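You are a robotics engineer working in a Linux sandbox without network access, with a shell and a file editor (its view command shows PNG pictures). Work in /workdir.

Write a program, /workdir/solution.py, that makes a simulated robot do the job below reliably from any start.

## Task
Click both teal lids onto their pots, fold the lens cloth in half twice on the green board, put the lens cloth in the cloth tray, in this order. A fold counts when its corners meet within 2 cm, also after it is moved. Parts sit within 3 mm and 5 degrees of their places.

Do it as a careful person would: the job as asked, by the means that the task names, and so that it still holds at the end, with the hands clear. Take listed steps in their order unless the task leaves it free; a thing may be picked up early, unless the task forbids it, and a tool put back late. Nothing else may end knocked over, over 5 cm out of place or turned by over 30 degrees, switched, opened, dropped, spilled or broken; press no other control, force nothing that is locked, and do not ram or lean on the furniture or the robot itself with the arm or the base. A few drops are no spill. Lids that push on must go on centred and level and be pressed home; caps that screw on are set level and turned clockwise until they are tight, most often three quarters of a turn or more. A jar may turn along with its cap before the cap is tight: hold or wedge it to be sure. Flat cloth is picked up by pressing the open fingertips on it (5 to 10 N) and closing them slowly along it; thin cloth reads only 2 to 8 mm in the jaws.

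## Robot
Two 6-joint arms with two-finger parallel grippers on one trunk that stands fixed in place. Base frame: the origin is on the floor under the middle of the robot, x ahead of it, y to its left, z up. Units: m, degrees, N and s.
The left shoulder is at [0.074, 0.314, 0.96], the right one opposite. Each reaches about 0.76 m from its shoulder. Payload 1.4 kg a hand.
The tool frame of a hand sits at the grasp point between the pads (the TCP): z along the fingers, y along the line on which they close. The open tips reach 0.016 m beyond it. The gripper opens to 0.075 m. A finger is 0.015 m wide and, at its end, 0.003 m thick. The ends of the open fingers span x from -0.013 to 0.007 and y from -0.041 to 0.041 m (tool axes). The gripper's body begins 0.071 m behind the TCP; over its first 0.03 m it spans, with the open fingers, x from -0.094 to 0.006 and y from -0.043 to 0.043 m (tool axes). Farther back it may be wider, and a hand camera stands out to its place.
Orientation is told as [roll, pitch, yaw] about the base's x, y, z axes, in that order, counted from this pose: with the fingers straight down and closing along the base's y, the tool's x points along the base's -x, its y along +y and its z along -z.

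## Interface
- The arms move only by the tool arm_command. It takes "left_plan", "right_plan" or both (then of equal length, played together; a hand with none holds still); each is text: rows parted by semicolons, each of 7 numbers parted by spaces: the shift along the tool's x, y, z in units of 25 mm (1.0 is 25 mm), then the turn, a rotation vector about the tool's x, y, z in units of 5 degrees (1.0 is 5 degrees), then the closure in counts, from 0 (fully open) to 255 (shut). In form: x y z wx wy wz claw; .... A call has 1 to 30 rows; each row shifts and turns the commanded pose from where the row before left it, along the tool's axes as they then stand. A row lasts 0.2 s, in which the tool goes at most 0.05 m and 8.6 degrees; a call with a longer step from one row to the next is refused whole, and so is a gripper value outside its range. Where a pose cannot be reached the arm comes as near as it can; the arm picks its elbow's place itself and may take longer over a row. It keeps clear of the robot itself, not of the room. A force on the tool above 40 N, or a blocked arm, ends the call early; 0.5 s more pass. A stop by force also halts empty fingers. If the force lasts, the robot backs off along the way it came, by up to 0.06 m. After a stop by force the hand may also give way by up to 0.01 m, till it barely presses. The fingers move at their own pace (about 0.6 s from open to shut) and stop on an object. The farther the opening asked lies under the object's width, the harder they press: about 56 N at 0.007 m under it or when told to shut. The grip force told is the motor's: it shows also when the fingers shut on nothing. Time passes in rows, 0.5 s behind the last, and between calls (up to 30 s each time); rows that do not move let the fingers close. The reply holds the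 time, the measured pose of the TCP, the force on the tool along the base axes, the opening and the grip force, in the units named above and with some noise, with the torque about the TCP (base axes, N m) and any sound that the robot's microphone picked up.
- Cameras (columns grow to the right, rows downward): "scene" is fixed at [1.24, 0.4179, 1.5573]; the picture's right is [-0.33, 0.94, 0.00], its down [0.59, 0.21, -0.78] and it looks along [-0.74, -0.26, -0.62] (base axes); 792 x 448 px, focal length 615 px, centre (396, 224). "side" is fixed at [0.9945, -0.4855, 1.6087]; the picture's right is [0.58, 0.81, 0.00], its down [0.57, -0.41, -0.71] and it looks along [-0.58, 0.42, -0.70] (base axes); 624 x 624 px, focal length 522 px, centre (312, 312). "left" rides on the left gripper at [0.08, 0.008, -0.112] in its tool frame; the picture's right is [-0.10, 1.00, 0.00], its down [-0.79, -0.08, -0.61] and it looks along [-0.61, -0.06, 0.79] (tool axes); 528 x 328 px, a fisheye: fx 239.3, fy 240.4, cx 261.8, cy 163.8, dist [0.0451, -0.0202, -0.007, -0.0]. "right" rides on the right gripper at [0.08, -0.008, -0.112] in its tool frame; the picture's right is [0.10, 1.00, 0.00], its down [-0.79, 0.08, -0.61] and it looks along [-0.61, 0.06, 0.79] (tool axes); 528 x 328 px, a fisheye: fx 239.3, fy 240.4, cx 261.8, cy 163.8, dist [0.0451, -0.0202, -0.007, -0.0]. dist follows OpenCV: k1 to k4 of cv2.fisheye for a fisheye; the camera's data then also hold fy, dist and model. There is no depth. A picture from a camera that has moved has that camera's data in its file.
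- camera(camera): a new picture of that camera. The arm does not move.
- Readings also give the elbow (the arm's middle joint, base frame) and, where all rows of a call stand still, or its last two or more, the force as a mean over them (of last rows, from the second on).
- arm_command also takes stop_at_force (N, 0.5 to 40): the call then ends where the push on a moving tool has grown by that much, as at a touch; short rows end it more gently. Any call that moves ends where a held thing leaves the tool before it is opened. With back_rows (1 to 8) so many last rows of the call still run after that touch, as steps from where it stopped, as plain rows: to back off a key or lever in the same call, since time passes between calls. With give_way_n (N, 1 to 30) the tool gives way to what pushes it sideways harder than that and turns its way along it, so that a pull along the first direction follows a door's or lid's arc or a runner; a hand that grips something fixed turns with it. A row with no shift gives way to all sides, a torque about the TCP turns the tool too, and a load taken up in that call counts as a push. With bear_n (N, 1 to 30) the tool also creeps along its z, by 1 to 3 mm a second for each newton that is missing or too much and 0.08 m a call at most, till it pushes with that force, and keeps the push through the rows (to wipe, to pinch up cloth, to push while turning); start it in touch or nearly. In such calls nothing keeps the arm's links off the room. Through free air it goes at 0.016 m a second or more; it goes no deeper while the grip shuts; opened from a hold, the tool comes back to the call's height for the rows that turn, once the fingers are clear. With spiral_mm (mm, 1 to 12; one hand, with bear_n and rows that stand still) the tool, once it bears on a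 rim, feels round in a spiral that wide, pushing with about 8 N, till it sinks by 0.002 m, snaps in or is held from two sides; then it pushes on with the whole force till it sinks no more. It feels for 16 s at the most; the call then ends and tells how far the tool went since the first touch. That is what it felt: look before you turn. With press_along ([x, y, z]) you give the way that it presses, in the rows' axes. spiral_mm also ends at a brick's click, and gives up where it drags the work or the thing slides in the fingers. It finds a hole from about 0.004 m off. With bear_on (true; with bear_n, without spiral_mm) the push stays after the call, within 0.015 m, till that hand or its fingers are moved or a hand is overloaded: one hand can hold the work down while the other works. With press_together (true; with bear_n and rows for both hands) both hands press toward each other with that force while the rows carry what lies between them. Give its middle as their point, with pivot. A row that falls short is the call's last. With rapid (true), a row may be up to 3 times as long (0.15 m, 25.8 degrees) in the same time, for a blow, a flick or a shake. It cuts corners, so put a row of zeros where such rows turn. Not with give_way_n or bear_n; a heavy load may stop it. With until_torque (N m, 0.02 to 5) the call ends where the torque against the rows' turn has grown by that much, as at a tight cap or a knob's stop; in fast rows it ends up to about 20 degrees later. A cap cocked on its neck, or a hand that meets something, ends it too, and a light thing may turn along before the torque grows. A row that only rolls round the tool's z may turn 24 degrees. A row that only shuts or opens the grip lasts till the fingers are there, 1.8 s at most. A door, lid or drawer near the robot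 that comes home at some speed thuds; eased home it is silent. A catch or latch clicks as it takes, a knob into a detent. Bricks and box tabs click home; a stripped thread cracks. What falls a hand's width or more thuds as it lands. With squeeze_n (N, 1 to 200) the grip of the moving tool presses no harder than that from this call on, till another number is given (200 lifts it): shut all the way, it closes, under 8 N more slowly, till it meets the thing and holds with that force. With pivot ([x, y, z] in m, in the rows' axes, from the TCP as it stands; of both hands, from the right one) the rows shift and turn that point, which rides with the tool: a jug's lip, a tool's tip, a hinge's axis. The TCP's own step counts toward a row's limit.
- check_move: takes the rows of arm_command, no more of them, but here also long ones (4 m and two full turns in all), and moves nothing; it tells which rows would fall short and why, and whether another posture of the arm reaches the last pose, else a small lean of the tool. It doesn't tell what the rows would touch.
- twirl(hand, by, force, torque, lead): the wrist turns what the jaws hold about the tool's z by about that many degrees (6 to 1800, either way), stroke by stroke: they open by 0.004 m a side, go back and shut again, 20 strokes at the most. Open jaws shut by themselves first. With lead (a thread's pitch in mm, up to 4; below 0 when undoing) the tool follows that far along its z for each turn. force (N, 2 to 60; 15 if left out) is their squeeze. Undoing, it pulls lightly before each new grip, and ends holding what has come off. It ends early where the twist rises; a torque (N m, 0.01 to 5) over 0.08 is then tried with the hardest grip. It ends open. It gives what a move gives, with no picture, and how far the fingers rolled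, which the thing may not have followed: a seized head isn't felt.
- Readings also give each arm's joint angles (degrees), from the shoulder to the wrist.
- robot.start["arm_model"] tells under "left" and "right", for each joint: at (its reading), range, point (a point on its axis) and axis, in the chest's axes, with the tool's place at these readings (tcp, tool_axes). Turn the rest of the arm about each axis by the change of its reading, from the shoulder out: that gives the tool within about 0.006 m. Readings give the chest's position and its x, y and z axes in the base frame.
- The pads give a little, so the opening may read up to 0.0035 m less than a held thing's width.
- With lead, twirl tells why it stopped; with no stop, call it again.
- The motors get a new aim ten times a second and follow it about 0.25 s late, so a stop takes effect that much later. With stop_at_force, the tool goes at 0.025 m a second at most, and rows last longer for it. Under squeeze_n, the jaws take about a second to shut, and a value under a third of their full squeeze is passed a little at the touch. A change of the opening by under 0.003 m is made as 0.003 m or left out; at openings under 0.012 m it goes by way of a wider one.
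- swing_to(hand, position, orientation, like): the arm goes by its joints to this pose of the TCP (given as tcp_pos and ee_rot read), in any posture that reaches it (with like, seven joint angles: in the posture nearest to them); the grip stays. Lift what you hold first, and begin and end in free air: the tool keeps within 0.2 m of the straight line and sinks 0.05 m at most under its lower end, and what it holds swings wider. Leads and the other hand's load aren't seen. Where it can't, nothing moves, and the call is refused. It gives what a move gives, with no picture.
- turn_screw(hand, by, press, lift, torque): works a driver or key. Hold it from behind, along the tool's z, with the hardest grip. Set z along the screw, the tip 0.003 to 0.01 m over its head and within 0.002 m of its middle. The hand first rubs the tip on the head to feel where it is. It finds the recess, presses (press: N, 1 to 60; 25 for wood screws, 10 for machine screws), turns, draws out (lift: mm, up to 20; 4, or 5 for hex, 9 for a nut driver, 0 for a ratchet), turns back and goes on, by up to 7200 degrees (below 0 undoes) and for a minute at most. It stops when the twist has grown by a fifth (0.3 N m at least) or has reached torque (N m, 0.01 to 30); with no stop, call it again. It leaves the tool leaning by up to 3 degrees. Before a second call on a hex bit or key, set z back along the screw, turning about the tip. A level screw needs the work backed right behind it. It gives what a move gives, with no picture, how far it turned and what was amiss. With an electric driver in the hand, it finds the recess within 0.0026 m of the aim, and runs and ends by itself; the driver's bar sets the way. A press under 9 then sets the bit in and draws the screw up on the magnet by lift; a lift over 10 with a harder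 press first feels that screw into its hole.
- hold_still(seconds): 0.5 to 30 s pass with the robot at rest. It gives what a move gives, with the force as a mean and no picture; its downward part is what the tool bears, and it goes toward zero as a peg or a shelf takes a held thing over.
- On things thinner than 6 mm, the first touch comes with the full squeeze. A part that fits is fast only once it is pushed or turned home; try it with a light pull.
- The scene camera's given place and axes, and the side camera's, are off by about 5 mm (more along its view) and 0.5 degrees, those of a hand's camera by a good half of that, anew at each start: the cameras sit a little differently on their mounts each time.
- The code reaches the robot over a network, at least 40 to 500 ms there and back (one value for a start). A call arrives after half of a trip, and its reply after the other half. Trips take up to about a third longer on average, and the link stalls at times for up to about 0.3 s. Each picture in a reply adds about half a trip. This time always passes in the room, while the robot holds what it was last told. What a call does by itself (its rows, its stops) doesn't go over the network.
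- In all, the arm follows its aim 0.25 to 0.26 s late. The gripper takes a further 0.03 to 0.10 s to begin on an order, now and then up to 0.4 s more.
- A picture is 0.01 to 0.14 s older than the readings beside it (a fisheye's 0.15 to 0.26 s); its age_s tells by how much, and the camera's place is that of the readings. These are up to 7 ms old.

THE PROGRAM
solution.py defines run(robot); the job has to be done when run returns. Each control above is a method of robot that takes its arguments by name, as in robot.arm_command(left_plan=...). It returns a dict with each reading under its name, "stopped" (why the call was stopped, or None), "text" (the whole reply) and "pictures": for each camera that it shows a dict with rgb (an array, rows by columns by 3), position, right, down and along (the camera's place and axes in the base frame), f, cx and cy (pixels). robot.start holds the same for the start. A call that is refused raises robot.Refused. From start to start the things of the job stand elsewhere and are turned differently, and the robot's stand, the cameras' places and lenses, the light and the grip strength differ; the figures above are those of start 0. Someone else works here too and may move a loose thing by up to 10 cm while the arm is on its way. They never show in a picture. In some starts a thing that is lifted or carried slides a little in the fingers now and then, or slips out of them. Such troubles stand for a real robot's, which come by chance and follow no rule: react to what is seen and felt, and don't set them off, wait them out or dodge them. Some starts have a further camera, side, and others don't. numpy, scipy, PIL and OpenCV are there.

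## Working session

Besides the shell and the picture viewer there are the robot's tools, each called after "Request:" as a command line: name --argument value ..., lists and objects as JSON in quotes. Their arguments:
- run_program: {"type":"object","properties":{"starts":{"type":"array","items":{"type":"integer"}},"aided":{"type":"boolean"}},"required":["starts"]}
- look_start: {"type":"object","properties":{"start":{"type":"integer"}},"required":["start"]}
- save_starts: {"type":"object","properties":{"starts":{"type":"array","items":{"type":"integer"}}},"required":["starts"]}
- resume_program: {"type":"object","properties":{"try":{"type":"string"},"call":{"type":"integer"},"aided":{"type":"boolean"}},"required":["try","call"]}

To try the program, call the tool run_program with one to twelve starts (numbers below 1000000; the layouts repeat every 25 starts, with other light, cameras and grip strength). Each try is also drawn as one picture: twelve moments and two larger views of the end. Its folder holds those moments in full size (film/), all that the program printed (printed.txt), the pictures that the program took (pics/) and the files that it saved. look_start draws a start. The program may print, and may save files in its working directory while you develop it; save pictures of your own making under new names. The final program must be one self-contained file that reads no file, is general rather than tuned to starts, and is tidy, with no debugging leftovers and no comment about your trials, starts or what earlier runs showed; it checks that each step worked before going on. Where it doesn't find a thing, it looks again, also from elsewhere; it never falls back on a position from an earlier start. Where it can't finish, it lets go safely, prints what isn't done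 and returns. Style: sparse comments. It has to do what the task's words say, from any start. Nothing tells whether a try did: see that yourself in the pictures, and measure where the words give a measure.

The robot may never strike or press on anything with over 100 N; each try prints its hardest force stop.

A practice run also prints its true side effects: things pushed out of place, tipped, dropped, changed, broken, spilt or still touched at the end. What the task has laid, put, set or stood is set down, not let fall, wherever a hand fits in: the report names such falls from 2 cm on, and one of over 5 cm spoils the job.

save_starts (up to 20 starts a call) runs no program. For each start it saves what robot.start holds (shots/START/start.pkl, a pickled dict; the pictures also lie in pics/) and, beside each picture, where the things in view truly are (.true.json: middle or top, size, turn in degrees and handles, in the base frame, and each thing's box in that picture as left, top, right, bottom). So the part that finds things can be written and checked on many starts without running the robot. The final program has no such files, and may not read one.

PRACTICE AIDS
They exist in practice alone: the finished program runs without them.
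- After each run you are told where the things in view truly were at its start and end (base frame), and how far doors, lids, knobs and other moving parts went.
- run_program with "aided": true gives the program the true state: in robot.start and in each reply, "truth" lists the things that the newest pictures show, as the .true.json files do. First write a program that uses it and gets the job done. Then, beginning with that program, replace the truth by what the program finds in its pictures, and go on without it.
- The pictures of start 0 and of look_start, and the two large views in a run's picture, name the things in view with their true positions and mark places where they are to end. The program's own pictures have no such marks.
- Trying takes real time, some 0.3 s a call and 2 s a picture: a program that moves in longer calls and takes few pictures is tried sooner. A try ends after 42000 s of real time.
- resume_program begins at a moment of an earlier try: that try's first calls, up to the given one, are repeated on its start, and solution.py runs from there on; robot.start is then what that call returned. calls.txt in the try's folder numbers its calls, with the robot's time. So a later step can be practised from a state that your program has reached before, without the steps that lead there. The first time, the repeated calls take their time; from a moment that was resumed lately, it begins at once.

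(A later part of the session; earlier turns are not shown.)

```bash
cd /workdir/dev; cat src/f_cloth.py
```

```text
# ---------------------------------------------------------------- handling the cloth

class Slip(Trouble):
    """The cloth is not held or does not lie as meant; another try may do better."""


def leaning(hand, p, yaw, tilt=0.0):
    """Pose with the fingertips at p and about that yaw and tilt, leaning outward no more than reach asks."""
    out = heading(hand, p)
    R = aim(np.clip(wrap(yaw - out), -100, 100), tilt)
    poses = [with_tip_at(p, rot_z(out) @ rot_y(-lean) @ R) for lean in np.r_[0:100:2.5, 0:-40:-2.5]]
    return max(poses, key=lambda pose: min(leeway(hand, *pose), 4))


def touching(p, R):
    """Pose in which the lowest edge of the fingers' ends lies at p."""
    return p - R @ (TIP + vec(min(0.01, -R[2, 0] * 0.07), 0, 0)), R


def least_tilt(hand, xy, yaw, least=0.0):
    for tilt in np.arange(least, 41, 2.5):
        if all(leeway(hand, *touching(at(xy, z), aim(yaw, tilt))) > 1 for z in (TABLE_Z, BOARD_Z + 0.03)):
            return tilt
    return np.inf


def level_grip(hand, xy, ridges, turn=0.0):
    """Place, yaw and tilt for level jaws that pinch up a ridge along one of these bearings and can then turn."""
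    out = heading(hand, xy)
    yaws = np.add.outer(ridges, np.arange(-180, 180, 7.5))
    costs = (np.abs(wrap(yaws - np.c_[ridges], 180)) + np.maximum(np.abs(wrap(yaws + turn - out)) - 90, 0)
             + np.abs(wrap(yaws - out)) / 20)
    for yaw in yaws.ravel()[np.argsort(costs.ravel())]:
        if least_tilt(hand, xy, yaw) < 45:
            return xy, wrap(yaw), least_tilt(hand, xy, yaw)
    raise Slip("the cloth is out of reach")


class Handling:
    """Pinches, carries and lays the cloth. A hand's pull is the bearing along which the cloth leaves it."""

    def __init__(self, arms, board, pots=()):
        self.arms, self.board, self.pots = arms, board, pots
        self.attempt, self.chance = 0, np.random.default_rng(0)
        self.held = {}  # For each hand that holds, its yaw less its pull.
        self.shape = None

    def see(self, hand=None):
        """The outline in the scene camera's picture, and in one that a free hand takes from above."""
        arms = self.arms
        maps = [cloth_map(arms.look("scene"), self.board)]
        self.shape = Shape(maps)
        if hand:
            arms.swing({hand: overhead(arms, hand, at(self.shape.middle, BOARD_Z), 0.3)})
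            self.shape = Shape(maps + [cloth_map(arms.look(hand), self.board)])
        return self.shape

    def see_again(self, hand):
        return Shape([cloth_map(self.arms.look(hand), self.board)], self.shape)

    def spot(self, x, y, height):
        return at(self.board.place((x, y)), BOARD_Z + height)

    def holds(self, hand):
        return self.arms.width(hand) > 0.0005

    def check(self, stopped=None):
        if stopped or not all(self.holds(hand) for hand in self.held):
            raise Slip(stopped or "the cloth is not in the fingers")

    def toe(self, hand):
        p, R = self.arms.pose(hand)
        return p + R @ (TIP + vec(0.01, 0, 0))

    def shut(self, hands, force):
        """Press the open fingertips on the cloth and close them slowly."""
        arms = self.arms
        for rows in (5, 1, 1):
            arms.press({hand: -force * UP for hand in hands}, pace=2)
            if not arms.grip({hand: 0.0 for hand in hands}, rows, squeeze_n=200):
                break
            arms.opening.update({hand: arms.width(hand) for hand in hands})
        arms.relax(*hands)

    def footing(self, shape, xy, yaw, width, margin):
        """The nearest place where both open fingertips come down on cloth and on one level, if there is one."""
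        steps = np.mgrid[-8:9, -8:9].reshape(2, -1).T * 0.004
        for step in steps[np.argsort(norm(steps))]:
            toes = xy + step + np.outer((-1, 1), toward(yaw + 90)) * (width / 2 - 0.003)
            beyond = self.board.beyond(toes)
            if shape.depth(toes).min() > margin and (beyond.max() < -0.005 or beyond.min() > 0.008):
                return xy + step
        return None

    def pinch(self, grips, marks, pulls, width=0.04):
        """grips hold for each hand the place, yaw and tilt of its jaws, and marks the corner that the place goes by."""
        arms, places = self.arms, {}

        def above(rise):
            return {hand: touching(at(places[hand], self.board.height(places[hand]) + rise), aim(yaw, tilt))
                    for hand, (_, yaw, tilt) in grips.items()}

        for force, margin in ((7, 0.002), (10, 0.006), (13, 0.012)):
            self.check(arms.swing({hand: (*leaning(hand, at(xy, BOARD_Z + 0.08), yaw, tilt), width)
                                   for hand, (xy, yaw, tilt) in grips.items()}))
            for hand, (xy, yaw, _) in grips.items():
                shape = self.see_again(hand)
                shift = min((tip.place - marks[hand] for tip in shape.tips()), key=norm, default=np.ones(2))
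                places[hand] = self.footing(shape, xy + shift * (norm(shift) < 0.03), yaw, width, margin)
                if places[hand] is None or norm(shape.middle - self.shape.middle) > 0.04:
                    raise Slip("the cloth is not where it was")
            self.check(arms.move({hand: [pose] for hand, pose in above(0.018).items()}, step=0.03, rest=1))
            arms.settle(above(0.015), 0.0015, 2)
            arms.move({hand: [pose] for hand, pose in above(0.003).items()}, step=0.008)
            self.shut(grips, force)
            offs = {h: mm(arms.pose(h)[0] - above(0)[h][0]) for h in grips}  # DEBUG
            arms.move({hand: [pose] for hand, pose in above(0.025).items()}, step=0.012, rest=1)
            for h in grips: log(self, 'pinch', h[0], 'yaw', round(grips[h][1]), 'tilt', grips[h][2], 'shift', mm(places[h] - grips[h][0]), 'off', offs[h], 'w', arms.width(h))  # DEBUG
            self.held.update({hand: yaw - pulls[hand] for hand, (_, yaw, _) in grips.items() if self.holds(hand)})
            grips = {hand: grip for hand, grip in grips.items() if hand not in self.held}
            if not grips:
                return
        raise Slip("the cloth would not be pinched up")

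    def pull(self, hand):
        return bearing(self.arms.aimed(hand)[1][:, 1]) - 90 - self.held[hand]

    def pose(self, hand, p, pull):
        return leaning(hand, p, pull + self.held[hand])

    def carry(self, paths, step=0.03, rest=0):
        """paths hold for each hand a list of the fingertips' places and pulls."""
        self.check(self.arms.move({hand: [self.pose(hand, *point) for point in path] for hand, path in paths.items()},
                                  step=step, rest=rest))

    def let_go(self, *hands, back=(0, 0), width=0.03):
        """Open, draw the fingers back and up out of the cloth, and park."""
        arms = self.arms
        arms.grip({hand: width for hand in hands}, 3)
        arms.move({hand: [(*self.pose(hand, arms.tip(hand) + at(back, rise), self.pull(hand)), opening)
                          for rise, opening in ((0.015, width), (0.04, 0.045), (0.08, 0.045))]
                   for hand in hands}, step=0.025)
        for hand in hands:
            del self.held[hand]
        arms.park(*hands)

    def set_down(self):
        """Lower whatever is still held onto the bench, and clear the hands."""
        arms = self.arms
        self.held = {hand: 0.0 for hand in HANDS if arms.opening[hand] == 0 and self.holds(hand)}
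        for hand in HANDS:
            if hand not in self.held:
                p, R = arms.aimed(hand)
                arms.go(hand, (p, R, 0.03), (at(p, max(p[2], 0.87)), R))
                arms.park(hand)
        if len(self.held) == 1:
            hand, = self.held
            if arms.tip(hand)[2] > BOARD_Z + 0.06:
                arms.go(hand, *(self.pose(hand, p, self.pull(hand)) for p in (
                    at(arms.tip(hand), 1.15), self.spot(-0.04, 0.1, 0.36), self.spot(-0.08, -0.08, 0.03))), step=0.03)
        if self.held:
            arms.move({hand: [self.pose(hand, at(arms.tip(hand), BOARD_Z + 0.012), self.pull(hand))]
                       for hand in self.held}, step=0.02)
            self.let_go(*self.held)

    def lay(self, length, end, span):
        """Lift the cloth taut between hands that far apart, and trail it toward the robot till they are at that depth."""
        left, right = self.arms.tip("left"), self.arms.tip("right")
        middle, way, yaw = (left + right) / 2, bearing(left - right), self.board.yaw + 90
        height = length + 0.03
        far = min(end + 1.3 * height, 0.17)

        def taut(path):
            return {hand: [(p + sense * at(toward(line), 0) * span / 2, line + 90 + 90 * sense) for p, line in path]
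                    for hand, sense in (("left", 1), ("right", -1))}

        self.carry(taut([(middle + 0.25 * length * UP, way), (middle + 0.75 * length * UP, way + 0.3 * wrap(yaw - way)),
                         (self.spot((far + end) / 2, 0, height + 0.01), yaw), (self.spot(far, 0, height), yaw)]), rest=3)
        note(self, 'hung', 'span', mm(span), mm(self.span()), np.round(self.arms.force('left') - self.arms.force('right')))  # DEBUG
        self.carry(taut([(self.spot(far + (end - far) * t, 0, height + (0.01 - height) * t), yaw)
                         for t in (0.25, 0.5, 0.75, 1)]), rest=1)

    def span(self):
        return norm(self.arms.tip("left") - self.arms.tip("right"))

    def drape(self, hand, yaw, end, end_yaw, clear):
        """Hang the folded cloth from one hand and trail it to the left, rolling the hand down after it."""
        arms, here, way = self.arms, self.toe(hand), at(toward(end_yaw + 90), 0)
        length, run = 0.185, 0.25

        def rolled(p, roll):
            return with_tip_at(p, rot_exp(-np.radians(roll) * at(toward(end_yaw), 0)) @ aim(end_yaw, 15))

        roll = max(range(32, -1, -4), key=lambda roll: min(leeway(hand, *rolled(end + 0.01 * UP, roll)), 4))
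        start = end - run * way + length * UP
        self.check(arms.go(hand, *(leaning(hand, at(here, BOARD_Z + z), yaw, 15) for z in (0.04, 0.11, clear)),
                           *(leaning(hand, p, end_yaw, 15) for p in (at(start, BOARD_Z + clear), start)),
                           step=0.03, rest=3))
        note(self, 'hang')  # DEBUG
        path = [rolled(start + (end - start) * t, roll * t) for t in (0.25, 0.5, 0.75, 1)]
        self.check(arms.go(hand, *path, step=0.03, rest=1))
        note(self, 'laid', 'roll', roll)  # DEBUG
        arms.grip({hand: 0.012}, 3)
        del self.held[hand]
        back = -path[-1][1][:, 2]
        arms.go(hand, rolled(end + 0.02 * back, roll), (*rolled(end + 0.04 * back, roll), 0.03), step=0.01)
        arms.go(hand, (*rolled(end + 0.04 * back + 0.06 * UP, roll / 2), 0.045), step=0.02)
        arms.park(hand)


class Cloth(Handling):
    """Spreads the cloth, folds it twice and lays it in the tray; what goes wrong is begun anew."""

    def run(self, tries=12):
        for self.attempt in range(tries):
            try:
                self.spread()
                self.halve()
                self.quarter()
                self.put_away()
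                if self.arms.robot.t < LIMIT: continue  # DEBUG
                return
            except Slip as slip:
                note(self, 'SLIP', slip)  # DEBUG
                self.set_down()
                if self.arms.robot.t > LIMIT: return  # DEBUG
        raise Trouble("the cloth would not fold neatly")

    # ------------------------------------------------------------ spreading

    def pinch_corner(self, hand, tip, pull, later):
        """A ridge along one of its edges leaves a corner smooth."""
        grip = level_grip(hand, tip.place + 0.033 * tip.inward, [bearing(way) for way in tip.ways], later - pull)
        self.pinch({hand: grip}, {hand: tip.place}, {hand: pull})

    def pinch_edge(self, tip):
        """Held a little way from a corner, the cloth will hang askew."""
        def grip_on(side):
            way, sense = tip.ways[side], 1 - 2 * side
            place = tip.place + np.clip(tip.runs[side] - 0.01, 0.08, 0.1) * way + 0.024 * sense * across(way)
            merit = min(tip.runs[side], 0.14) - 5 * max(self.board.beyond(place) + 0.03, 0)
            return merit, place, bearing(way), sense

        _, place, way, sense = max(map(grip_on, (0, 1)), key=lambda grip: grip[0])
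        pull = way + sense * 55
        self.pinch({"right": level_grip("right", place, [way + 90], 90 - pull)}, {"right": tip.place}, {"right": pull})

    def trail(self, length, taker):
        """Hang the cloth from the right hand and draw it over the board; returns the corner that trails."""
        arms, depth, way = self.arms, -0.055, self.board.yaw + 90
        first = np.clip(0.14 - 0.5 * self.board.centre[1], 0.14, 0.22 if taker == "left" else 0.17)
        for _ in range(3):
            here, pull, start = arms.tip("right"), self.pull("right"), self.spot(depth, first, length + 0.06)
            self.carry({"right": [(at(here + (start - here) * t, z), pull)
                                  for t, z in ((0, 0.88), (0.15, 1.05), (0.4, start[2]))]})
            self.check(arms.swing({"right": self.pose("right", start, way)}, rest=3))
            self.carry({"right": [(self.spot(depth, first - y * (length + 0.05), 0.02 + z * length), way) for y, z in (
                (0, 1), (0.15, 0.88), (0.4, 0.7), (0.6, 0.48), (0.8, 0.25), (1, 0))]}, rest=1)
            tip = self.see().farthest(way)
            note(self, 'trail', tipinfo(self, tip, 'right'))  # DEBUG
            x = self.board.local(tip.place)[0]
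            if x > -0.15 and norm(tip.place + 0.03 * tip.inward - BASE[taker][:2]) < 0.62:
                return tip
            depth = np.clip(depth - 0.7 * (x + 0.07), -0.15, 0.02)
        raise Slip("no corner came within reach")

    def first_tip(self, hand):
        """A square corner near the robot, if there is one; a new try may begin elsewhere."""
        def cost(tip):
            place = tip.place + 0.033 * tip.inward
            return (norm(tip.place) + max(abs(tip.angle - 90) - 15, 0) / 100 + self.chance.uniform(0, 0.2) * bool(self.attempt)
                    + 10 * max(-0.16 - self.board.local(place)[0], 0) * bool(self.attempt)
                    + 10 * max(norm(place - BASE[hand][:2]) - 0.58, 0) + sum(norm(place - pot) < 0.08 for pot in self.pots))

        return min(self.see(hand).tips() + [self.shape.farthest(180)], key=cost)

    def fetch(self):
        """Bring the cloth back from the left side of the bench."""
        tip = self.first_tip("left")
        note(self, 'fetch', tipinfo(self, tip))  # DEBUG
        self.pinch_corner("left", tip, bearing(tip.inward), bearing(tip.inward))
        self.set_down()

    def far_corners(self):
        corners = [self.shape.farthest(self.board.yaw + sense * 45) for sense in (1, -1)]
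        square = all(abs(tip.angle - 90) < 13 and min(tip.runs) > 0.17 for tip in corners)
        note(self, 'flat', 'area', round(self.shape.area / SIDE ** 2, 2), 'across', mm(norm(corners[0].place - corners[1].place)), *[tipinfo(self, t) for t in corners])  # DEBUG
        return corners if square and abs(norm(corners[0].place - corners[1].place) - SIDE) < 0.016 else None

    def spread(self):
        """Each hanging brings out a further corner, till the hands hold two that are neighbours."""
        arms = self.arms
        if self.board.local(self.see().middle)[1] > 0.15:
            self.fetch()
        tip = self.first_tip("right")
        note(self, 'first', tipinfo(self, tip))  # DEBUG
        for _ in range(3):
            self.pinch_corner("right", tip, bearing(tip.inward), 90)
            tip = self.trail(0.43, "right")
            self.let_go("right")
            if 65 < tip.angle < 112 and max(tip.runs) > 0.08:
                break
        self.pinch_edge(tip)
        tip = self.trail(0.35, "left")
        if norm(tip.place - arms.tip("right")[:2]) < 0.27:
            raise Slip("the cloth hangs bunched")
        self.pinch_corner("left", tip, bearing(arms.tip("right")[:2] - tip.place), -90)
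        self.lay(0.24, -0.17, self.span() + 0.015)
        self.let_go("right")
        tip = self.see().farthest(self.board.yaw)
        note(self, 'triangle', tipinfo(self, tip, 'left'))  # DEBUG
        self.pinch_corner("right", tip, bearing(arms.tip("left")[:2] - tip.place), 90)
        for _ in range(3):
            self.lay(0.29, -0.18, np.clip(0.285, self.span() + 0.005, self.span() + 0.035))
            self.see()
            if self.far_corners():
                break
        self.let_go(*HANDS)

    # ------------------------------------------------------------ folding

    def halve(self):
        """Hang the flat cloth from the middles of its sides and lay it down doubled."""
        shape, corners, middles = self.see(), self.far_corners(), {}
        if not corners or shape.area < 0.7 * SIDE ** 2:
            raise Slip("the cloth did not spread flat")
        corners = dict(zip(HANDS, corners))
        for (hand, tip), sense in zip(corners.items(), (1, -1)):
            rim = [shape.along(tip.index, sense * length) for length in np.arange(0.1, 0.3, TOP.cell)]
            middles[hand] = min(rim, key=lambda p: abs(norm(p - tip.place) - SIDE / 2))
        line = middles["left"] - middles["right"]
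        way = bearing(line)
        self.pinch({hand: level_grip(hand, middles[hand] - sense * 0.023 * unit(line), [way], self.board.yaw + 90 - way)
                    for hand, sense in zip(HANDS, (1, -1))}, {hand: tip.place for hand, tip in corners.items()},
                   {"left": way + 180, "right": way}, 0.045)
        self.lay(0.14, np.clip(0.375 - self.board.centre[0], -0.135, -0.06), self.span() + 0.008)
        self.let_go(*HANDS, back=-0.04 * toward(self.board.yaw), width=0.018)

    def edge_gap(self, hand, out):
        """How far beyond the toe of the touching fingers the cloth ends, along that bearing."""
        view, ahead, beside = self.arms.look(hand), np.arange(-0.02, 0.035, 0.00025), np.arange(-0.012, 0.013, 0.004)
        points = self.toe(hand) + beside[:, None, None] * at(toward(out + 90), 0) + ahead[:, None] * at(toward(out), 0)
        green = view.sample(hues(view.smooth(0.6))[0], view.pixel(points))
        level = (np.median(green[:, :12]) + np.median(green[:, -12:])) / 2
        return np.median(ahead[np.cumsum(green - level, 1).argmin(1)])

    def land(self, hand, p, R):
        arms = self.arms
        arms.go(hand, touching(p + 0.008 * UP, R), step=0.012)
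        arms.settle({hand: touching(p + 0.007 * UP, R)}, 0.0008)
        arms.go(hand, touching(p, R), step=0.005)
        arms.press({hand: -3 * UP})

    def pinch_crease(self, hand, box):
        """Right at the crease the fingers catch both layers; anywhere else they take the upper one alone."""
        arms, R, out = self.arms, aim(box.yaw, 10), at(toward(box.yaw), 0)
        spot = at(box.place((0.005 - box.half[0], 0)), BOARD_Z + 0.005)
        for inset, force in ((0.003, 8), (0.002, 11), (0.005, 11), (0.001, 13)):
            arms.go(hand, (*touching(spot + 0.025 * UP, R), 0.045))
            for _ in range(3):
                self.land(hand, spot, R)
                off = self.edge_gap(hand, box.yaw + 180) - inset
                log(self, 'crease gap', round(1000 * (off + inset), 1), mm(self.toe(hand) - spot))  # DEBUG
                if abs(off) < 0.0015:
                    break
                spot = spot + out * ((self.toe(hand) - spot) @ out - off)
                arms.relax(hand)
                arms.go(hand, touching(self.toe(hand) + 0.012 * UP, R), step=0.01)
            self.shut([hand], force)
            log(self, 'crease w', arms.width(hand))  # DEBUG
            if self.holds(hand):
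                return self.toe(hand)
            arms.go(hand, touching(self.toe(hand) + 0.02 * UP, R), step=0.01)
        raise Slip("the crease would not be pinched up")

    def quarter(self):
        """Raise a ridge of both layers across the doubled cloth, hang it from that, and lay it down."""
        arms = self.arms
        box = Box(self.see().rim, self.board.yaw)
        note(self, 'half', boxinfo(self, box))  # DEBUG
        hand = "left" if least_tilt("left", box.place((0.02, 0)), box.yaw, 10) <= 20 else "right"
        arms.swing({hand: (*leaning(hand, at(box.place((-0.07, 0)), BOARD_Z + 0.09), box.yaw, 10), 0.045)})
        box = Box(self.see_again(hand).rim, self.board.yaw)
        log(self, hand, boxinfo(self, box))  # DEBUG
        if np.abs(2 * box.half - (SIDE / 2, SIDE)).max() > 0.018 or box.ragged > 0.012:
            raise Slip("the first fold is uneven")
        crease, R = at(self.pinch_crease(hand, box), BOARD_Z), aim(box.yaw, 10)
        arms.go(hand, touching(crease + 0.085 * UP, R), step=0.015, rest=1)
        arms.go(hand, touching(crease + 0.008 * UP, R), step=0.015)
        arms.grip({hand: 0.014}, 2)
        arms.go(hand, touching(crease + 0.07 * UP, R), step=0.02, rest=1)
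        note(self, 'primed')  # DEBUG
        ridge = crease + 0.098 * at(toward(box.yaw), 0)
        R = aim(box.yaw, min(least_tilt(hand, ridge, box.yaw, 10), 30))
        arms.go(hand, (*touching(ridge + 0.07 * UP, R), 0.04), touching(ridge + 0.04 * UP, R), rest=1)
        arms.settle({hand: touching(ridge + 0.035 * UP, R)}, 0.001, 2)
        for height, opening in ((0.021, 0.015), (0.011, 0.0)):
            arms.go(hand, touching(ridge + height * UP, R), step=0.006, rest=1)
            arms.grip({hand: opening}, 3, squeeze_n=200)
        self.held[hand] = 0.0
        note(self, 'straddle', mm(self.toe(hand) - ridge), cams=[hand])  # DEBUG
        if arms.width(hand) < 0.0025:
            raise Slip("only one layer was caught")
        x = max(-0.05, 0.4 - self.board.centre[0])
        y = next((y for y in np.arange(0.04, 0.12, 0.02)
                  if least_tilt("left", self.board.place((x - 0.02, y - 0.012)), self.board.yaw) <= 25), 0.12)
        self.drape(hand, box.yaw, self.spot(x, y, 0.012), self.board.yaw, 0.21)

    # ------------------------------------------------------------ putting away

    def scoop(self, box):
        """The outer finger sweeps the folded edge, with all its layers, against the inner one, which stays."""
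        arms, hand, out, still = self.arms, "left", at(toward(box.yaw + 90), 0), np.zeros(3)
        middle, width = at(box.place((0, box.half[1] - 0.014)), BOARD_Z), 0.047
        R = aim(box.yaw, min(least_tilt(hand, middle, box.yaw, 10), 40))
        arms.go(hand, (*touching(middle + 0.025 * UP, R), width), rest=1)
        arms.settle({hand: touching(middle + 0.02 * UP, R)}, 0.0015, 2)
        arms.go(hand, touching(middle + 0.003 * UP, R), step=0.008)
        arms.press({hand: -10 * UP}, pace=2)
        inner = arms.tip(hand) @ out - arms.width(hand) / 2
        lag = 0.005
        for opening in (0.036, 0.025, 0.014, 0.0):
            shift = arms.asked[hand][1].T @ out * (-(arms.opening[hand] - opening) / 2 - lag)
            if arms.send({hand: [(shift, still, arms.opening[hand]), (still, still, opening)]}, squeeze_n=200):
                arms.press({hand: -10 * UP}, pace=2)
            lag = 0.8 * np.clip(arms.tip(hand) @ out - arms.width(hand) / 2 - inner, -0.005, 0.005)
        arms.grip({hand: 0.0})
        arms.relax(hand)
        self.held[hand] = 0.0
        note(self, 'scoop', mm(self.toe(hand) - middle), cams=[hand])  # DEBUG

    def put_away(self):
        arms, hand = self.arms, "left"
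        tray = search(arms, hand, LEFT_PLACES[::-1], find_tray, "the cloth tray")
        box = Box(self.see(hand).rim, self.board.yaw)
        note(self, 'quarter', boxinfo(self, box))  # DEBUG
        closeups(self, box)  # DEBUG
        arms.swing({hand: (*leaning(hand, at(box.place((0, 0.065)), BOARD_Z + 0.08), box.yaw, 10), 0.047)})
        box = Box(self.see_again(hand).rim, self.board.yaw)
        log(self, boxinfo(self, box))  # DEBUG
        if np.abs(2 * box.half - SIDE / 2).max() > 0.03 or box.ragged > 0.016:
            raise Slip("the second fold is uneven")
        self.scoop(box)
        self.check()
        self.drape(hand, box.yaw, at(tray.place((0.01, 0.045)), tray.floor + 0.014), tray.yaw, 0.26)
        box = Box(self.see(hand).rim, tray.yaw)
        note(self, 'tray', boxinfo(self, box), 'in tray', mm(tray.local(box.centre)))  # DEBUG
        closeups(self, box)  # DEBUG
        arms.park(hand)
```

```bash
cd /workdir/dev; cat src/d_see.py src/dbg.py src/e_p.py; cat b
```

```text
# ---------------------------------------------------------------- seeing the cloth

SIDE = 0.32
TOP = Plan((0.2, -0.76), (0.86, 0.76), 0.002)


def cloth_map(view, board):
    """Cells of TOP that a picture shows as cloth, and those that it shows as bare board or wood."""
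    beyond = board.beyond(TOP.xy)
    image, seen = TOP.draw(view, view.smooth(0.6), board.height(TOP.xy) + 0.002)
    r, g, b = image.transpose(2, 0, 1)
    tint = np.dstack([r - (g + b) / 2, 0.866 * (g - b)]) / (image.max(-1) + 8)[..., None]
    hue, strength = np.degrees(np.arctan2(tint[..., 1], tint[..., 0])), norm(tint)
    warm = seen & (hue > 20) & (hue < 66) & (strength > 0.2)

    def usual(cells, otherwise):
        return np.median(tint[cells], 0) if cells.sum() > 200 else otherwise

    def off(colour, palest, deepest):
        share = np.clip(tint @ colour / (colour @ colour), palest, deepest)
        return norm(tint - share[..., None] * colour)

    wood = usual(warm & (beyond > 0.01) & (strength < np.quantile(strength[warm], 0.97)) & (
        np.abs(board.local(TOP.xy)[..., 0]) < 0.3), 0.38 * toward(36))
    yellow = usual(opened(warm & (hue > bearing(wood) + 4) & (strength > norm(wood) + 0.1), 2),
                   0.58 * toward(bearing(wood) + 11))
    from_cloth, from_wood = off(yellow, 0.55, 1.4), off(wood, 0.1, 1.7)
    on_board = (hue > 20) & (hue < 72) & (strength > 0.17)
    cloth = seen & np.where(beyond < -0.005, on_board, (from_cloth < from_wood) & (from_cloth < 0.09))
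    cloth &= r > 0.4 * np.quantile(r[warm], 0.8)
    green = (hue > 80) & (strength > 0.1) & (beyond < 0.005) & (g > 40)
    return cloth, seen & ~cloth & (green | (from_wood < 0.06) & (r > 60) & (strength > 0.12) & (beyond > -0.005))


class Shape:
    """The cloth's outline from above; what any picture shows as bare is left out, and what none shows is as before."""

    def __init__(self, maps, before=None):
        cloth, bare = (np.any(parts, 0) for parts in zip(*maps))
        if before is not None:
            cloth |= before.mask
        parts = blobs(opened(ndimage.binary_fill_holes(closed(opened(cloth & ~bare, 1), 2)), 2), 0.004 / TOP.cell ** 2)
        if not parts:
            raise Trouble("the cloth could not be found")
        self.mask = parts[0]
        self.area = self.mask.sum() * TOP.cell ** 2
        self.middle = TOP.xy[self.mask].mean(0)
        points = ndimage.gaussian_filter1d(TOP.place(outline(self.mask)), 1.2, axis=0, mode="wrap")[::-1]
        run = np.r_[0, np.cumsum(norm(np.diff(points, axis=0)))]
        self.rim = np.c_[tuple(np.interp(np.arange(0, run[-1], TOP.cell), run, points[:, k]) for k in (0, 1))]

    def depth(self, xy):
        """How far within the outline these places lie."""
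        contour = self.rim.astype(np.float32)
        return np.array([cv2.pointPolygonTest(contour, tuple(map(float, p)), True) for p in np.reshape(xy, (-1, 2))])

    def along(self, index, length):
        return self.rim[int(round(index + length / TOP.cell)) % len(self.rim)]

    def tips(self):
        ahead, behind = (unit(np.roll(self.rim, k, 0) - self.rim) for k in (-12, 12))
        convex = ahead[:, 0] * behind[:, 1] > ahead[:, 1] * behind[:, 0]
        sharp = np.where(convex, (ahead * behind).sum(1), -1)
        peaks = (sharp == ndimage.maximum_filter1d(sharp, 21, mode="wrap")) & (sharp > -0.7)
        return [Tip(self.rim, i) for i in np.flatnonzero(peaks)]

    def farthest(self, way):
        """The tip that lies farthest along that bearing, or the outline's end where it is blunt."""
        end = Tip(self.rim, np.argmax(self.rim @ toward(way)))
        return max(self.tips() + [end], key=lambda tip: tip.place @ toward(way) - 0.02 * (tip is end))


def fit_line(points):
    """A point of the line through these points, and its direction from the first to the last."""
    middle = points.mean(0)
    way = np.linalg.svd(points - middle, full_matrices=False)[2][0]
    return middle, way * np.sign(way @ (points[-1] - points[0]))


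def meeting(a, b):
    return a[0] + a[1] * ((b[0] - a[0]) @ across(b[1])) / (a[1] @ across(b[1]) + 1e-9)


class Tip:
    """A point of the outline, with the ways its two edges leave it and how far they run straight."""

    def __init__(self, rim, index):
        self.index = index
        sides = [rim[(index + sense * np.arange(len(rim) // 2)) % len(rim)] for sense in (1, -1)]
        lines = [fit_line(side[4:20]) for side in sides]
        self.ways = [line[1] for line in lines]
        self.angle = np.degrees(np.arccos(np.clip(self.ways[0] @ self.ways[1], -1, 1)))
        self.inward = unit(self.ways[0] + self.ways[1])
        self.place = meeting(*lines) if norm(meeting(*lines) - rim[index]) < 0.01 else rim[index]
        self.runs = [TOP.cell * next((k for k in range(8, len(side)) if np.abs(
            (side[3:k] - side[3]) @ across(unit(side[k] - side[3]))).max() > 0.003 + k * TOP.cell / 40), len(side))
            for side in sides]


class Box(Board):
    """The rectangle that fits most of an outline, with its yaw near the given one."""

    def __init__(self, rim, yaw):
        angle = cv2.minAreaRect((rim * 1000).astype(np.float32))[2]
        super().__init__((0, 0), yaw + wrap(angle - yaw, 90))
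        low, high = self.local(rim).min(0), self.local(rim).max(0)

        def misses(x):
            self.centre, self.half, self.yaw = x[:2], x[2:4], 300 * x[4]
            return self.beyond(rim)

        guess = np.r_[self.place((low + high) / 2), (high - low) / 2 - 0.003, self.yaw / 300]
        self.ragged = np.quantile(np.abs(misses(least_squares(misses, guess, loss="soft_l1", f_scale=0.001).x)), 0.9)
        self.rim = self.local(rim)

    def span(self, axis, part):
        """Size along an axis, measured that part of the way out along the other."""
        near = self.rim[np.abs(self.rim[:, 1 - axis] - part * self.half[1 - axis]) < 0.02, axis]
        return np.median(near[near > 0]) - np.median(near[near < 0]) if (near > 0).any() and (near < 0).any() else 0.0

import json as _json, pickle as _pickle, os as _os
LIMIT=520
class Spy:
    """Development only: logs calls, keeps the truth and the pictures."""
    def __init__(s,robot):
        s.r=robot; s.start=robot.start; s.Refused=robot.Refused; s.n=0; s.f=open('log.jsonl','w'); s.g=open('notes.txt','w'); s.truth={}; s.keep(robot.start); s.t=robot.start.get('time',0); s.p=open('pics.pkl','wb')
    def keep(s,r):
        new={}
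        for t in r.get('truth') or []:
            if 'centre' in t: new.setdefault(t['name'],[]).append(t)
        s.truth.update(new)
    def say(s,*a): print(f'[{s.n}] t{round(s.t)}',*a,file=s.g,flush=True)
    def __getattr__(s,name):
        def f(**k):
            r=getattr(s.r,name)(**k); s.n+=1; s.keep(r); s.t=r.get('time',s.t)
            d={a:b for a,b in r.items() if a not in('pictures','text','truth')}; d['n']=s.n; d['call']=name
            d['args']={a:(b if not a.endswith('_plan') else b.count(';')+1) for a,b in k.items()}
            d['truth']=[t for n in('lens cloth','teal lid','lens pad holder','green board','cloth tray') for t in s.truth.get(n,[])]
            s.f.write(_json.dumps(d,default=lambda o:np.asarray(o).tolist())+'\n'); s.f.flush()
            return r
        return f
    def lids(s): return [(mm(l['centre']),l['tilt']) for l in s.truth.get('teal lid',[])]
_look=Arms.look
def _keeping(arms,name):
    v=_look(arms,name); spy=arms.robot; d=dict(v.__dict__); d['rgb']=cv2.imencode('.jpg',v.rgb[...,::-1],[cv2.IMWRITE_JPEG_QUALITY,97,cv2.IMWRITE_JPEG_SAMPLING_FACTOR,cv2.IMWRITE_JPEG_SAMPLING_FACTOR_444])[1]
    _pickle.dump((spy.n,name,d),spy.p); spy.p.flush(); return v
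Arms.look=_keeping
def mm(v): return np.round(np.asarray(v)*1000).astype(int).tolist()
def cloth_truth(spy): return (spy.truth.get('lens cloth') or [None])[0]
def say_hand(arms,h,t=''):
    r=arms.reply; arms.robot.say(t,h,'tip',mm(arms.tip(h)),'F',r.get(h+'_mean force',r[h+'_force']),'w',r[h+'_width'],r['stopped'] or '')
def log(cl,*a): cl.arms.robot.say('  ',*a)
def tipinfo(cl,tip,hand=None):
    c=cloth_truth(cl.arms.robot); s=f'tip{mm(cl.board.local(tip.place))} a{round(tip.angle)} runs{mm(tip.runs)}'
    if c: d=norm(true_corners(cl)[:,:2]-cl.board.local(tip.place)); s+=f' c{d.argmin()}:{mm(d.min())}'
    return s+(f' dist{mm(norm(tip.place-cl.arms.tip(hand)[:2]))}' if hand else '')
def boxinfo(cl,b): return f'box{mm(2*b.half)} at{mm(cl.board.local(b.centre))} yaw{b.yaw-cl.board.yaw:.0f} rag{mm(b.ragged)} wx{mm([b.span(0,k) for k in(.6,-.6)])} wy{mm([b.span(1,k) for k in(.6,-.6)])}'
def true_corners(cl):
    spy=cl.arms.robot; P=np.array(cloth_truth(spy)['own_corners']); t=(spy.truth.get('green board') or [None])[0]; B=Board(t['centre'][:2],cl.board.yaw) if t else cl.board
    return np.c_[B.local(P),P[:,2]-BOARD_Z]
def note(cl,t,*more,cams=('scene',)):
    a=cl.arms; spy=a.robot
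    if t in('hung','hang','laid','primed','SLIP','straddle','scoop'):
        for c in cams: a.look(c)
    c=cloth_truth(spy); x=''
    if c:
        P=true_corners(cl); k=np.argsort(P[:,1]); x=f"{mm(P[:,:2])}"
        if t in('half','primed','straddle'): x=f'pairs {mm(P[k[2]]-P[k[3]])} {mm(P[k[0]]-P[k[1]])} span {mm(P[k[2:],1].mean()-P[k[:2],1].mean())}'
        if t in('quarter','tray','hang','laid','scoop'): x=f'GAP {mm(norm(P[:,None]-P[None]).max())} rel {mm(P[:,:2]-P[:,:2].mean(0))}'
        x+=f" open {c['lies_open']} top {mm(c['top_z']-BOARD_Z)}"
    spy.say(t,*more,x,*[f'{h[0]}:w{a.width(h)}' for h in cl.held])
def closeups(cl,b):
    a=cl.arms; K=at(b.place(b.half*(1,-1)),BOARD_Z)
    try: a.swing({'left':(*overhead(a,'left',K,.18),.075)}); a.look('left'); log(cl,'closeup')
    except Trouble: pass
def save_cal(arms,board,key):
    _os.makedirs('/workdir/dev/cal',exist_ok=True)
    _pickle.dump(({h:(m.errors,m.mount) for h,m in arms.models.items()},arms.fixed_poses,board.centre,board.yaw),open(f'/workdir/dev/cal/{key}.pkl','wb'))
def run_key(): return _os.path.basename(_os.getcwd()).split('start')[1].split('_')[0]
def load_cal(robot):
    sh=_pickle.load(open(f'/workdir/shots/{run_key()}/start.pkl','rb'))
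    keep=robot.start; robot.start=sh; arms=Arms(robot); robot.start=keep
    if 'left_tcp_pos' not in keep: keep=robot.hold_still(seconds=0.5)
    arms.reply=keep; arms.asked={h:arms.reading(h) for h in HANDS}; arms.opening={h:(0.0 if keep[h+'_finger_force']>3 else min(FULL_WIDTH,arms.width(h))) for h in HANDS}
    m,arms.fixed_poses,c,y=_pickle.load(open(f'/workdir/dev/cal/{run_key()}.pkl','rb'))
    for h in HANDS: arms.models[h].errors,arms.models[h].mount=m[h]
    return arms,Board(c,y)
def begin(robot):
    spy=Spy(robot)
    if _os.path.exists(f'/workdir/dev/cal/{run_key()}.pkl'):
        arms,board=load_cal(spy)
        if spy.start.get('time',1)==0: arms.park(*HANDS)
    else:
        arms=Arms(spy); board=rough_board(arms.look('scene')); arms.park(*HANDS); board,ok=calibrate(arms,board); spy.say('calibrated',ok); save_cal(arms,board,run_key())
    _pickle.dump((board.centre,board.yaw),open('board.pkl','wb'))
    return arms,board
def run(robot):
    global LIMIT
    arms,board=begin(robot); cl=Cloth(arms,board); ld=Lids(arms,board); ld.run(); cl.pots=ld.pressed; arms.robot.say("lids",arms.robot.lids()); LIMIT=arms.robot.t+330; cl.run()
#!/bin/bash
cd /workdir/dev; ./build.sh a_geo.py b_robot.py c_lids.py d_see.py f_cloth.py dbg.py "$@"
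```

```bash
cd /workdir/dev; cat src/c_lids.py
```

```text
# ---------------------------------------------------------------- finding lids, pots and the tray

LID_RADIUS, LID_HEIGHT = 0.026, 0.013
POT_RADIUS, POT_Z, POT_GAP = 0.0222, 0.798, 0.080
LOOSE_Z, HOME_Z = TABLE_Z + LID_HEIGHT, 0.803
LEFT_SIDE = Plan((0.25, -0.2), (0.78, 0.6), 0.002)


class Tray(Board):
    half = vec(0.115, 0.115)
    floor, rim = 0.754, 0.770


def stencil(plan, reach):
    size = int(reach / plan.cell)
    return (np.indices((2 * size + 1,) * 2)[::-1].transpose(1, 2, 0) - size) * plan.cell


def mean_under(image, weights):
    return cv2.filter2D(np.asarray(image, np.float32), -1, weights / np.abs(weights).sum(),
                        borderType=cv2.BORDER_CONSTANT)


def find_tray(view):
    """The square that is grey within and wood without."""
    image, seen = BENCH.draw(view, view.smooth(), 0.76)
    grey, offsets = np.clip(hues(image)[1], -0.35, 0.0) * seen, stencil(BENCH, 0.2)
    best, tray = 0.12, None
    for yaw in range(-45, 45, 3):
        beyond = Tray((0, 0), yaw).beyond(offsets)
        bands = [((low < beyond) & (beyond < high)) * 1.0 for low, high in ((-0.025, 0), (0, 0.02))]
        shares = [mean_under(seen, band) for band in bands]
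        inner, outer = (mean_under(grey, band) / (share + 0.05) for band, share in zip(bands, shares))
        score = (inner - outer) * (np.minimum(*shares) > 0.5) * (inner > -0.15) * (BENCH.xy[..., 1] > 0.15)
        if score.max() > best:
            best, tray = score.max(), Tray(BENCH.xy.reshape(-1, 2)[score.argmax()], yaw)
    return tray


def round_tops(view, z, radius, coloured):
    """Middles of the plain round tops of that size and colour at height z, the clearest first."""
    image, seen = LEFT_SIDE.draw(view, view.smooth(), z)
    offsets = stencil(LEFT_SIDE, radius + 0.006)
    ring = np.exp(-((norm(offsets) - radius) / LEFT_SIDE.cell) ** 2)
    core = (norm(offsets) < radius - 0.005) * 1.0
    gx, gy = (cv2.Sobel(np.log(image + 6), -1, *order) / 8 * seen[..., None] for order in ((1, 0), (0, 1)))
    xx, xy, yy = ((a * b).sum(-1) for a, b in ((gx, gx), (gx, gy), (gy, gy)))
    energy = xx + yy + 0.003
    nx, ny = unit(offsets).transpose(2, 0, 1)
    edges = mean_under((xx - yy) / energy, ring * (nx * nx - ny * ny)) + mean_under(2 * xy / energy, ring * nx * ny)
    score = (edges * 2 / np.pi - mean_under(1 - 0.003 / energy, core)) * seen * coloured(*hues(mean_under(image, core)))
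    tops = (score == ndimage.maximum_filter(score, 19)) & (score > 0.34)
    return list(LEFT_SIDE.xy[tops][np.argsort(-score[tops])])


def lids_in(view, z=LOOSE_Z):
    return round_tops(view, z, LID_RADIUS, lambda a, b: a > 0.15)


def pots_in(view):
    return round_tops(view, POT_Z, POT_RADIUS, lambda a, b: (np.abs(a) < 0.17) & (b > -0.22))


def fit_round(view, top, axes, radius, height, spread):
    """Fit a short cylinder's rims to edges; returns its top's middle, its axes and the share of rim found.

    spread tells how far it may lie from the guess along its three axes (m) and about its first two (radians).
    """
    image = view.smooth(0.6)
    outward = np.c_[toward(np.arange(0, 360, 4)).T, np.zeros(90)]
    facing = outward[outward[:, :2] @ unit((axes.T @ (view.p - top))[:2]) > (0.4 if height else 1)]
    own = np.r_[radius * outward, radius * facing - height * UP]
    ahead = own + 0.001 * np.cross(UP, np.r_[outward, facing])

    def pose(x):
        return top + axes @ (x[:3] * spread[:3]), axes @ rot_exp(np.r_[x[3:] * spread[3:], 0])

    def pixels(x, points=own):
        p, R = pose(x)
        return view.pixel(p + points @ R.T)

    x = np.zeros(5)
    for reach in (6, 4, 2.5, 2):
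        guess, steps = pixels(x), np.arange(-reach, reach + 0.01, 0.25)
        normal = unit(pixels(x, ahead) - guess)[:, ::-1] * vec(-1, 1)
        lines, half = guess[:, None] + steps[:, None] * normal[:, None], 0.5 * normal[:, None]
        slope = norm(np.stack([view.sample(image[..., k], lines + half) - view.sample(image[..., k], lines - half)
                               for k in range(3)], -1))
        nearest = steps[(slope * np.exp(-0.5 * (steps / reach) ** 2)).argmax(1)]
        slope *= np.abs(steps - nearest[:, None]) < 0.8
        offset = steps[slope.argmax(1)]
        found = (np.abs(offset) < reach - 0.1) & (slope.max(1) > 3) & view.inside(guess)

        def misses(x):
            return (((pixels(x) - guess) * normal).sum(1) - offset) * found

        x = least_squares(lambda x: np.r_[reach / 4 * np.arctan(4 * misses(x) / reach), 0.7 * x], x).x
    return (*pose(x), np.mean(found & (np.abs(misses(x)) < 0.8)))


def close_up(view, near, z, lid):
    """Top of the lid or bare pot that a hand's picture shows nearest to where it was thought to be."""
    size = (LID_RADIUS, LID_HEIGHT) if lid else (POT_RADIUS, 0)
    for xy in sorted(lids_in(view, z) if lid else pots_in(view), key=lambda xy: norm(xy - near)):
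        top, _, share = fit_round(view, at(xy, z), np.eye(3), *size, vec(0.008, 0.008, 0.005, 0.01, 0.01))
        if share > 0.6 and abs(top[2] - z) < 0.016 and norm(xy - near) < 0.15:
            return top if lid else view.on_level(view.pixel(top), z)
    return None


def views(arms, hand, places):
    """Pictures from the fixed cameras with the hand out of their way, then from the hand over these places."""
    arms.park(hand)
    for name in arms.fixed:
        yield arms.look(name)
    for xy in places:
        arms.swing({hand: overhead(arms, hand, at(xy, TABLE_Z), 0.32)}, rest=2)
        yield arms.look(hand)


def overhead(arms, hand, target, height):
    """A pose in reach from which the hand's camera sees target from as straight above as it can."""
    shift, turn = arms.models[hand].camera_mount()
    now, clear = inverse(hand, *arms.aimed(hand))[0], unit(vec(0, -0.38, 1))
    own = np.c_[vec(1, 0, 0), np.cross(clear, vec(1, 0, 0)), clear]
    for back in np.arange(0, 0.5, 0.03):
        eye = target + at(-back * toward(heading(hand, target)), height)
        along, poses = unit(target - eye), []
        for yaw in range(-180, 180, 15):
            right = unit(np.cross(at(toward(yaw), 0), along))
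            R = np.c_[right, np.cross(along, right), along] @ own.T @ turn.T
            if leeway(hand, eye - R @ shift, R) > 2:
                poses.append((eye - R @ shift, R))
        if poses:
            return min(poses, key=lambda pose: np.abs(inverse(hand, *pose)[0] - now).max())
    raise Trouble("a place to be looked at is out of reach")


LEFT_PLACES = [(0.47, 0.2), (0.42, 0.35), (0.45, 0.05), (0.6, 0.25), (0.47, 0.5)]


def search(arms, hand, places, finder, what):
    for view in views(arms, hand, places):
        found = finder(view)
        if found is not None:
            return found
    raise Trouble(what + " could not be found")


# ---------------------------------------------------------------- putting the lids on

class Lids:
    """Takes each lid with the left hand, leaning as far as its pot's distance asks, and presses it home."""

    hand = "left"
    OPEN = 0.068

    def __init__(self, arms, board):
        self.arms, self.board = arms, board
        self.set_on, self.pressed = 0, []
        self.holder = self.taken_from = None

    def run(self):
        for _ in range(12):
            bare, covered, loose = self.survey()
            if len(covered) < len(self.pressed):
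                self.pressed = [xy for xy in self.pressed if any(norm(xy - p) < 0.03 for p in covered)]
            if len(covered) > len(self.pressed):
                self.press_again(max(covered, key=lambda xy: sum(norm(xy - p) for p in self.pressed)))
            elif bare:
                tilt = self.tilt_for(bare[0])
                top = at(loose[0], self.board.height(loose[0]) + LID_HEIGHT)
                held = self.take(top, tilt, bare + covered + loose[1:])
                if held:
                    self.put_on(held, bare[0], tilt)
            else:
                return
        raise Trouble("a lid would not go onto its pot")

    def reaches(self, pot, tilt, margin):
        R = aim(heading(self.hand, pot), tilt)
        return all(leeway(self.hand, *self.over(at(pot, z), R)) > margin for z in (HOME_Z, HOME_Z + 0.075))

    def tilt_for(self, pot):
        return next((tilt for tilt in range(20, 40, 2) if self.reaches(pot, tilt, 4)), 40)

    def survey(self):
        """The bare pots, the farthest first, the covered pots and the loose lids."""
        def doubt(pair):
            (a, lid_a), (b, lid_b) = pair
            moved = 0 if self.holder is None else norm((a + b) / 2 - self.holder)
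            off = abs(norm(a - b) - POT_GAP)
            return off + moved + 0.02 * (lid_a + lid_b) + (off > 0.008) + (lid_a + lid_b > self.set_on)

        pots = None
        for view in views(self.arms, self.hand, LEFT_PLACES):
            tops = [(xy, False) for xy in pots_in(view)] + [(xy, True) for xy in lids_in(view, HOME_Z)]
            pots = min((pair for pair in combinations(tops, 2) if doubt(pair) < 0.2), key=doubt, default=pots)
            if pots:
                bare, covered = ([xy for xy, lid in pots if lid == wanted] for wanted in (False, True))
                loose = [xy for xy in lids_in(view) if all(
                    norm(view.on_level(view.pixel(at(xy, LOOSE_Z)), HOME_Z)[:2] - p) > 0.03 for p in covered)]
                if loose or not bare:
                    self.holder = np.mean(bare + covered, 0)
                    return sorted(bare, key=lambda xy: -norm(xy - BASE[self.hand][:2])), covered, loose
        raise Trouble("a lid or its pot could not be found")

    @staticmethod
    def over(top, R):
        """Pose of the hand about a lid with that top, the fingers' ends just above its lower rim."""
        sunk = 0.005 * -R[2, 2] + 0.008 * abs(R[2, 0])
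        return top + UP * (max(sunk - 0.0045, 0) - LID_HEIGHT / 2) - R @ vec(-0.001, 0, 0.011), R

    def free_aim(self, top, tilt, others):
        """Axes in reach that keep the fingers and the camera off the neighbours."""
        def merit(twist):
            p, R = self.over(top, aim(heading(self.hand, top) + twist, tilt))
            gaps = [0.012]
            for part, size in (((0, 0.04, 0.01), 0.006), ((0, -0.04, 0.01), 0.006), ((0.08, 0, -0.112), 0.04)):
                point = p + R @ part
                if point[2] - size < HOME_Z:
                    gaps += [norm(point[:2] - xy) - LID_RADIUS - size for xy in others]
                if point[2] - size < BOARD_Z and self.board.beyond(top) > 0:
                    gaps.append(self.board.beyond(point) - size)
            reach = min(leeway(self.hand, p + UP * rise, R) for rise in (0, 0.08))
            return min(reach, 1) + 1000 * min(gaps) - abs(twist) / 40

        return aim(heading(self.hand, top) + max(range(-90, 91, 15), key=merit), tilt)

    def take(self, top, tilt, others):
        """Grip a lid; returns its top's middle and its axes in the tool frame."""
        arms, hand = self.arms, self.hand
        for _ in range(3):
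            R = self.free_aim(top, tilt, others)
            arms.swing({hand: (*self.over(top + 0.08 * UP, R), self.OPEN)}, rest=2)
            seen = close_up(arms.look(hand), top[:2], top[2], lid=True)
            if seen is None:
                return None
            moved, top = norm(seen - top) > 0.02, seen
            if moved:
                continue
            arms.go(hand, self.over(top + 0.02 * UP, R), step=0.03, rest=1)
            seen = close_up(arms.look(hand), top[:2], top[2], lid=True)
            if seen is not None and norm(seen - top) < 0.01:
                break
            arms.go(hand, self.over(top + 0.08 * UP, R))
        else:
            return None
        top = self.taken_from = seen
        arms.settle({hand: self.over(top + 0.015 * UP, R)}, 0.002, 1)
        arms.go(hand, self.over(top, R), step=0.01, rest=1)
        p, Q = arms.pose(hand)
        say_hand(arms, hand, 'at lid'); arms.robot.say('   off', mm(p - self.over(top, R)[0]))  # DEBUG
        arms.grip({hand: 0.0}, squeeze_n=38)
        arms.go(hand, self.over(top + 0.03 * UP, R), self.over(at(top, 0.865), R), step=0.025, rest=1)
        if self.holding():
            return Q.T @ (top - p) * vec(1, 0, 1), Q.T @ rot_z(bearing(Q[:, 1]) - 90)
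        arms.grip({hand: self.OPEN})
        return None

    def holding(self):
        return 0.044 < self.arms.width(self.hand) < 0.056

    def in_hand(self, view, held):
        """Where the lid sits in the fingers now; it may have slid."""
        p, R = view.tool
        fits = []
        for shift in ((0, 0, 0), (4, 0, 0), (-4, 0, 0), (0, 0, 4), (0, 0, -4), (9, 0, 0), (-9, 0, 0)):
            fits.append(fit_round(view, p + R @ (held[0] + held[1] @ shift / 1000), R @ held[1], LID_RADIUS,
                                  LID_HEIGHT, vec(0.003, 0.003, 0.003, 0.01, 0.1)))
            if fits[-1][2] > 0.7:
                break
        top, axes, share = max(fits, key=lambda fit: fit[2])
        self.arms.robot.say('   in hand', mm(held[0]), mm(R.T @ (top - p)), np.round(np.degrees(rot_log((R @ held[1]).T @ axes)), 1), round(share, 2), len(fits))  # DEBUG
        return (R.T @ (top - p), R.T @ axes) if share > 0.5 else held

    def put_on(self, held, pot, tilt):
        arms, hand = self.arms, self.hand
        target = at(pot, POT_Z)

        def holding_at(rise):
            R = rot_z(heading(hand, target)) @ held[1].T
            return target + UP * (HOME_Z - POT_Z + rise) - R @ held[0], R

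        for _ in range(5):
            arms.go(hand, holding_at(0.075), step=0.03, rest=2)
            if not self.holding():
                break
            view = arms.look(hand)
            held, seen = self.in_hand(view, held), close_up(view, target[:2], POT_Z, lid=False)
            if seen is None:
                target[:2] = self.find_pot_again(target)
                continue
            moved, target = norm(seen[:2] - target[:2]) > 0.015, seen
            if not self.reaches(target, tilt, -10):
                break
            if moved:
                continue
            arms.go(hand, holding_at(0.016), step=0.025, rest=1)
            arms.settle({hand: holding_at(0.014)}, 0.0007)
            arms.heard = ""
            arms.go(hand, holding_at(0), step=0.005)
            arms.press({hand: -4 * UP})
            p, R = arms.pose(hand)
            gap = (p + R @ held[0])[2] - holding_at(0)[0][2] - (holding_at(0)[1] @ held[0])[2]
            say_hand(arms, hand, 'set'); arms.robot.say('   gap', mm(gap), mm(p - holding_at(0)[0]), arms.robot.lids())  # DEBUG
            if gap < 0.0045 and self.holding():
                self.press_home((12, 19))
                arms.grip({hand: self.OPEN - 0.004})
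                arms.go(hand, holding_at(0.07), step=0.025)
                self.set_on += 1
                self.pressed += [target[:2]] * ("snap" in arms.heard)
                return
            arms.press({hand: 0})
        self.put_down(held)

    def find_pot_again(self, target):
        for name in self.arms.fixed:
            for xy in pots_in(self.arms.look(name)):
                if norm(xy - target[:2]) < 0.15:
                    return xy
        return target[:2] - 0.03 * toward(heading(self.hand, target))

    def press_home(self, forces):
        """Press in steps till the lid snaps; leaning a little with the fingers spares the soft wrist."""
        arms, hand = self.arms, self.hand
        along = unit(-UP + np.clip(-arms.pose(hand)[1][:, 0][2] - 0.18, 0, 0.2) * at(toward(heading(hand, arms.tip(hand))), 0))
        for force in forces:
            stopped = arms.press({hand: force * along}, pace=2, rest=2)
            say_hand(arms, hand, f'press {force} {arms.heard}')  # DEBUG
            if stopped or "snap" in arms.heard:
                break
        arms.press({hand: 0}, pace=4)

    def press_again(self, pot):
        """A lid that lies on its pot, but was not heard to click, is pressed from above."""
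        arms, hand = self.arms, self.hand
        R = aim(heading(hand, pot), self.tilt_for(pot))
        arms.swing({hand: (*self.over(at(pot, HOME_Z + 0.075), R), self.OPEN)})
        top = close_up(arms.look(hand), pot, HOME_Z, lid=True)
        if top is None or norm(top[:2] - pot) > 0.03:
            return
        arms.heard = ""
        arms.go(hand, (*with_tip_at(top + 0.03 * UP, R), 0.02), with_tip_at(top + 0.006 * UP, R), step=0.015)
        arms.settle({hand: with_tip_at(top + 0.006 * UP, R)}, 0.002, 1)
        self.press_home((19, 25, 31, 37))
        arms.go(hand, with_tip_at(top + 0.06 * UP, R))
        if "snap" not in arms.heard:
            print("A lid was pressed as hard as is safe, but no click was heard.")
        self.pressed.append(pot)

    def put_down(self, held):
        """Set a lid that would not go on back where it lay."""
        arms, hand = self.arms, self.hand
        if self.holding():
            top = self.taken_from
            R = rot_z(heading(hand, top)) @ held[1].T
            arms.go(hand, (at(top, 0.87) - R @ held[0], R), (top - R @ held[0], R), step=0.025, rest=1)
        arms.grip({hand: self.OPEN})
        p, R = arms.aimed(hand)
        arms.go(hand, (at(p, 0.87), R))
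```

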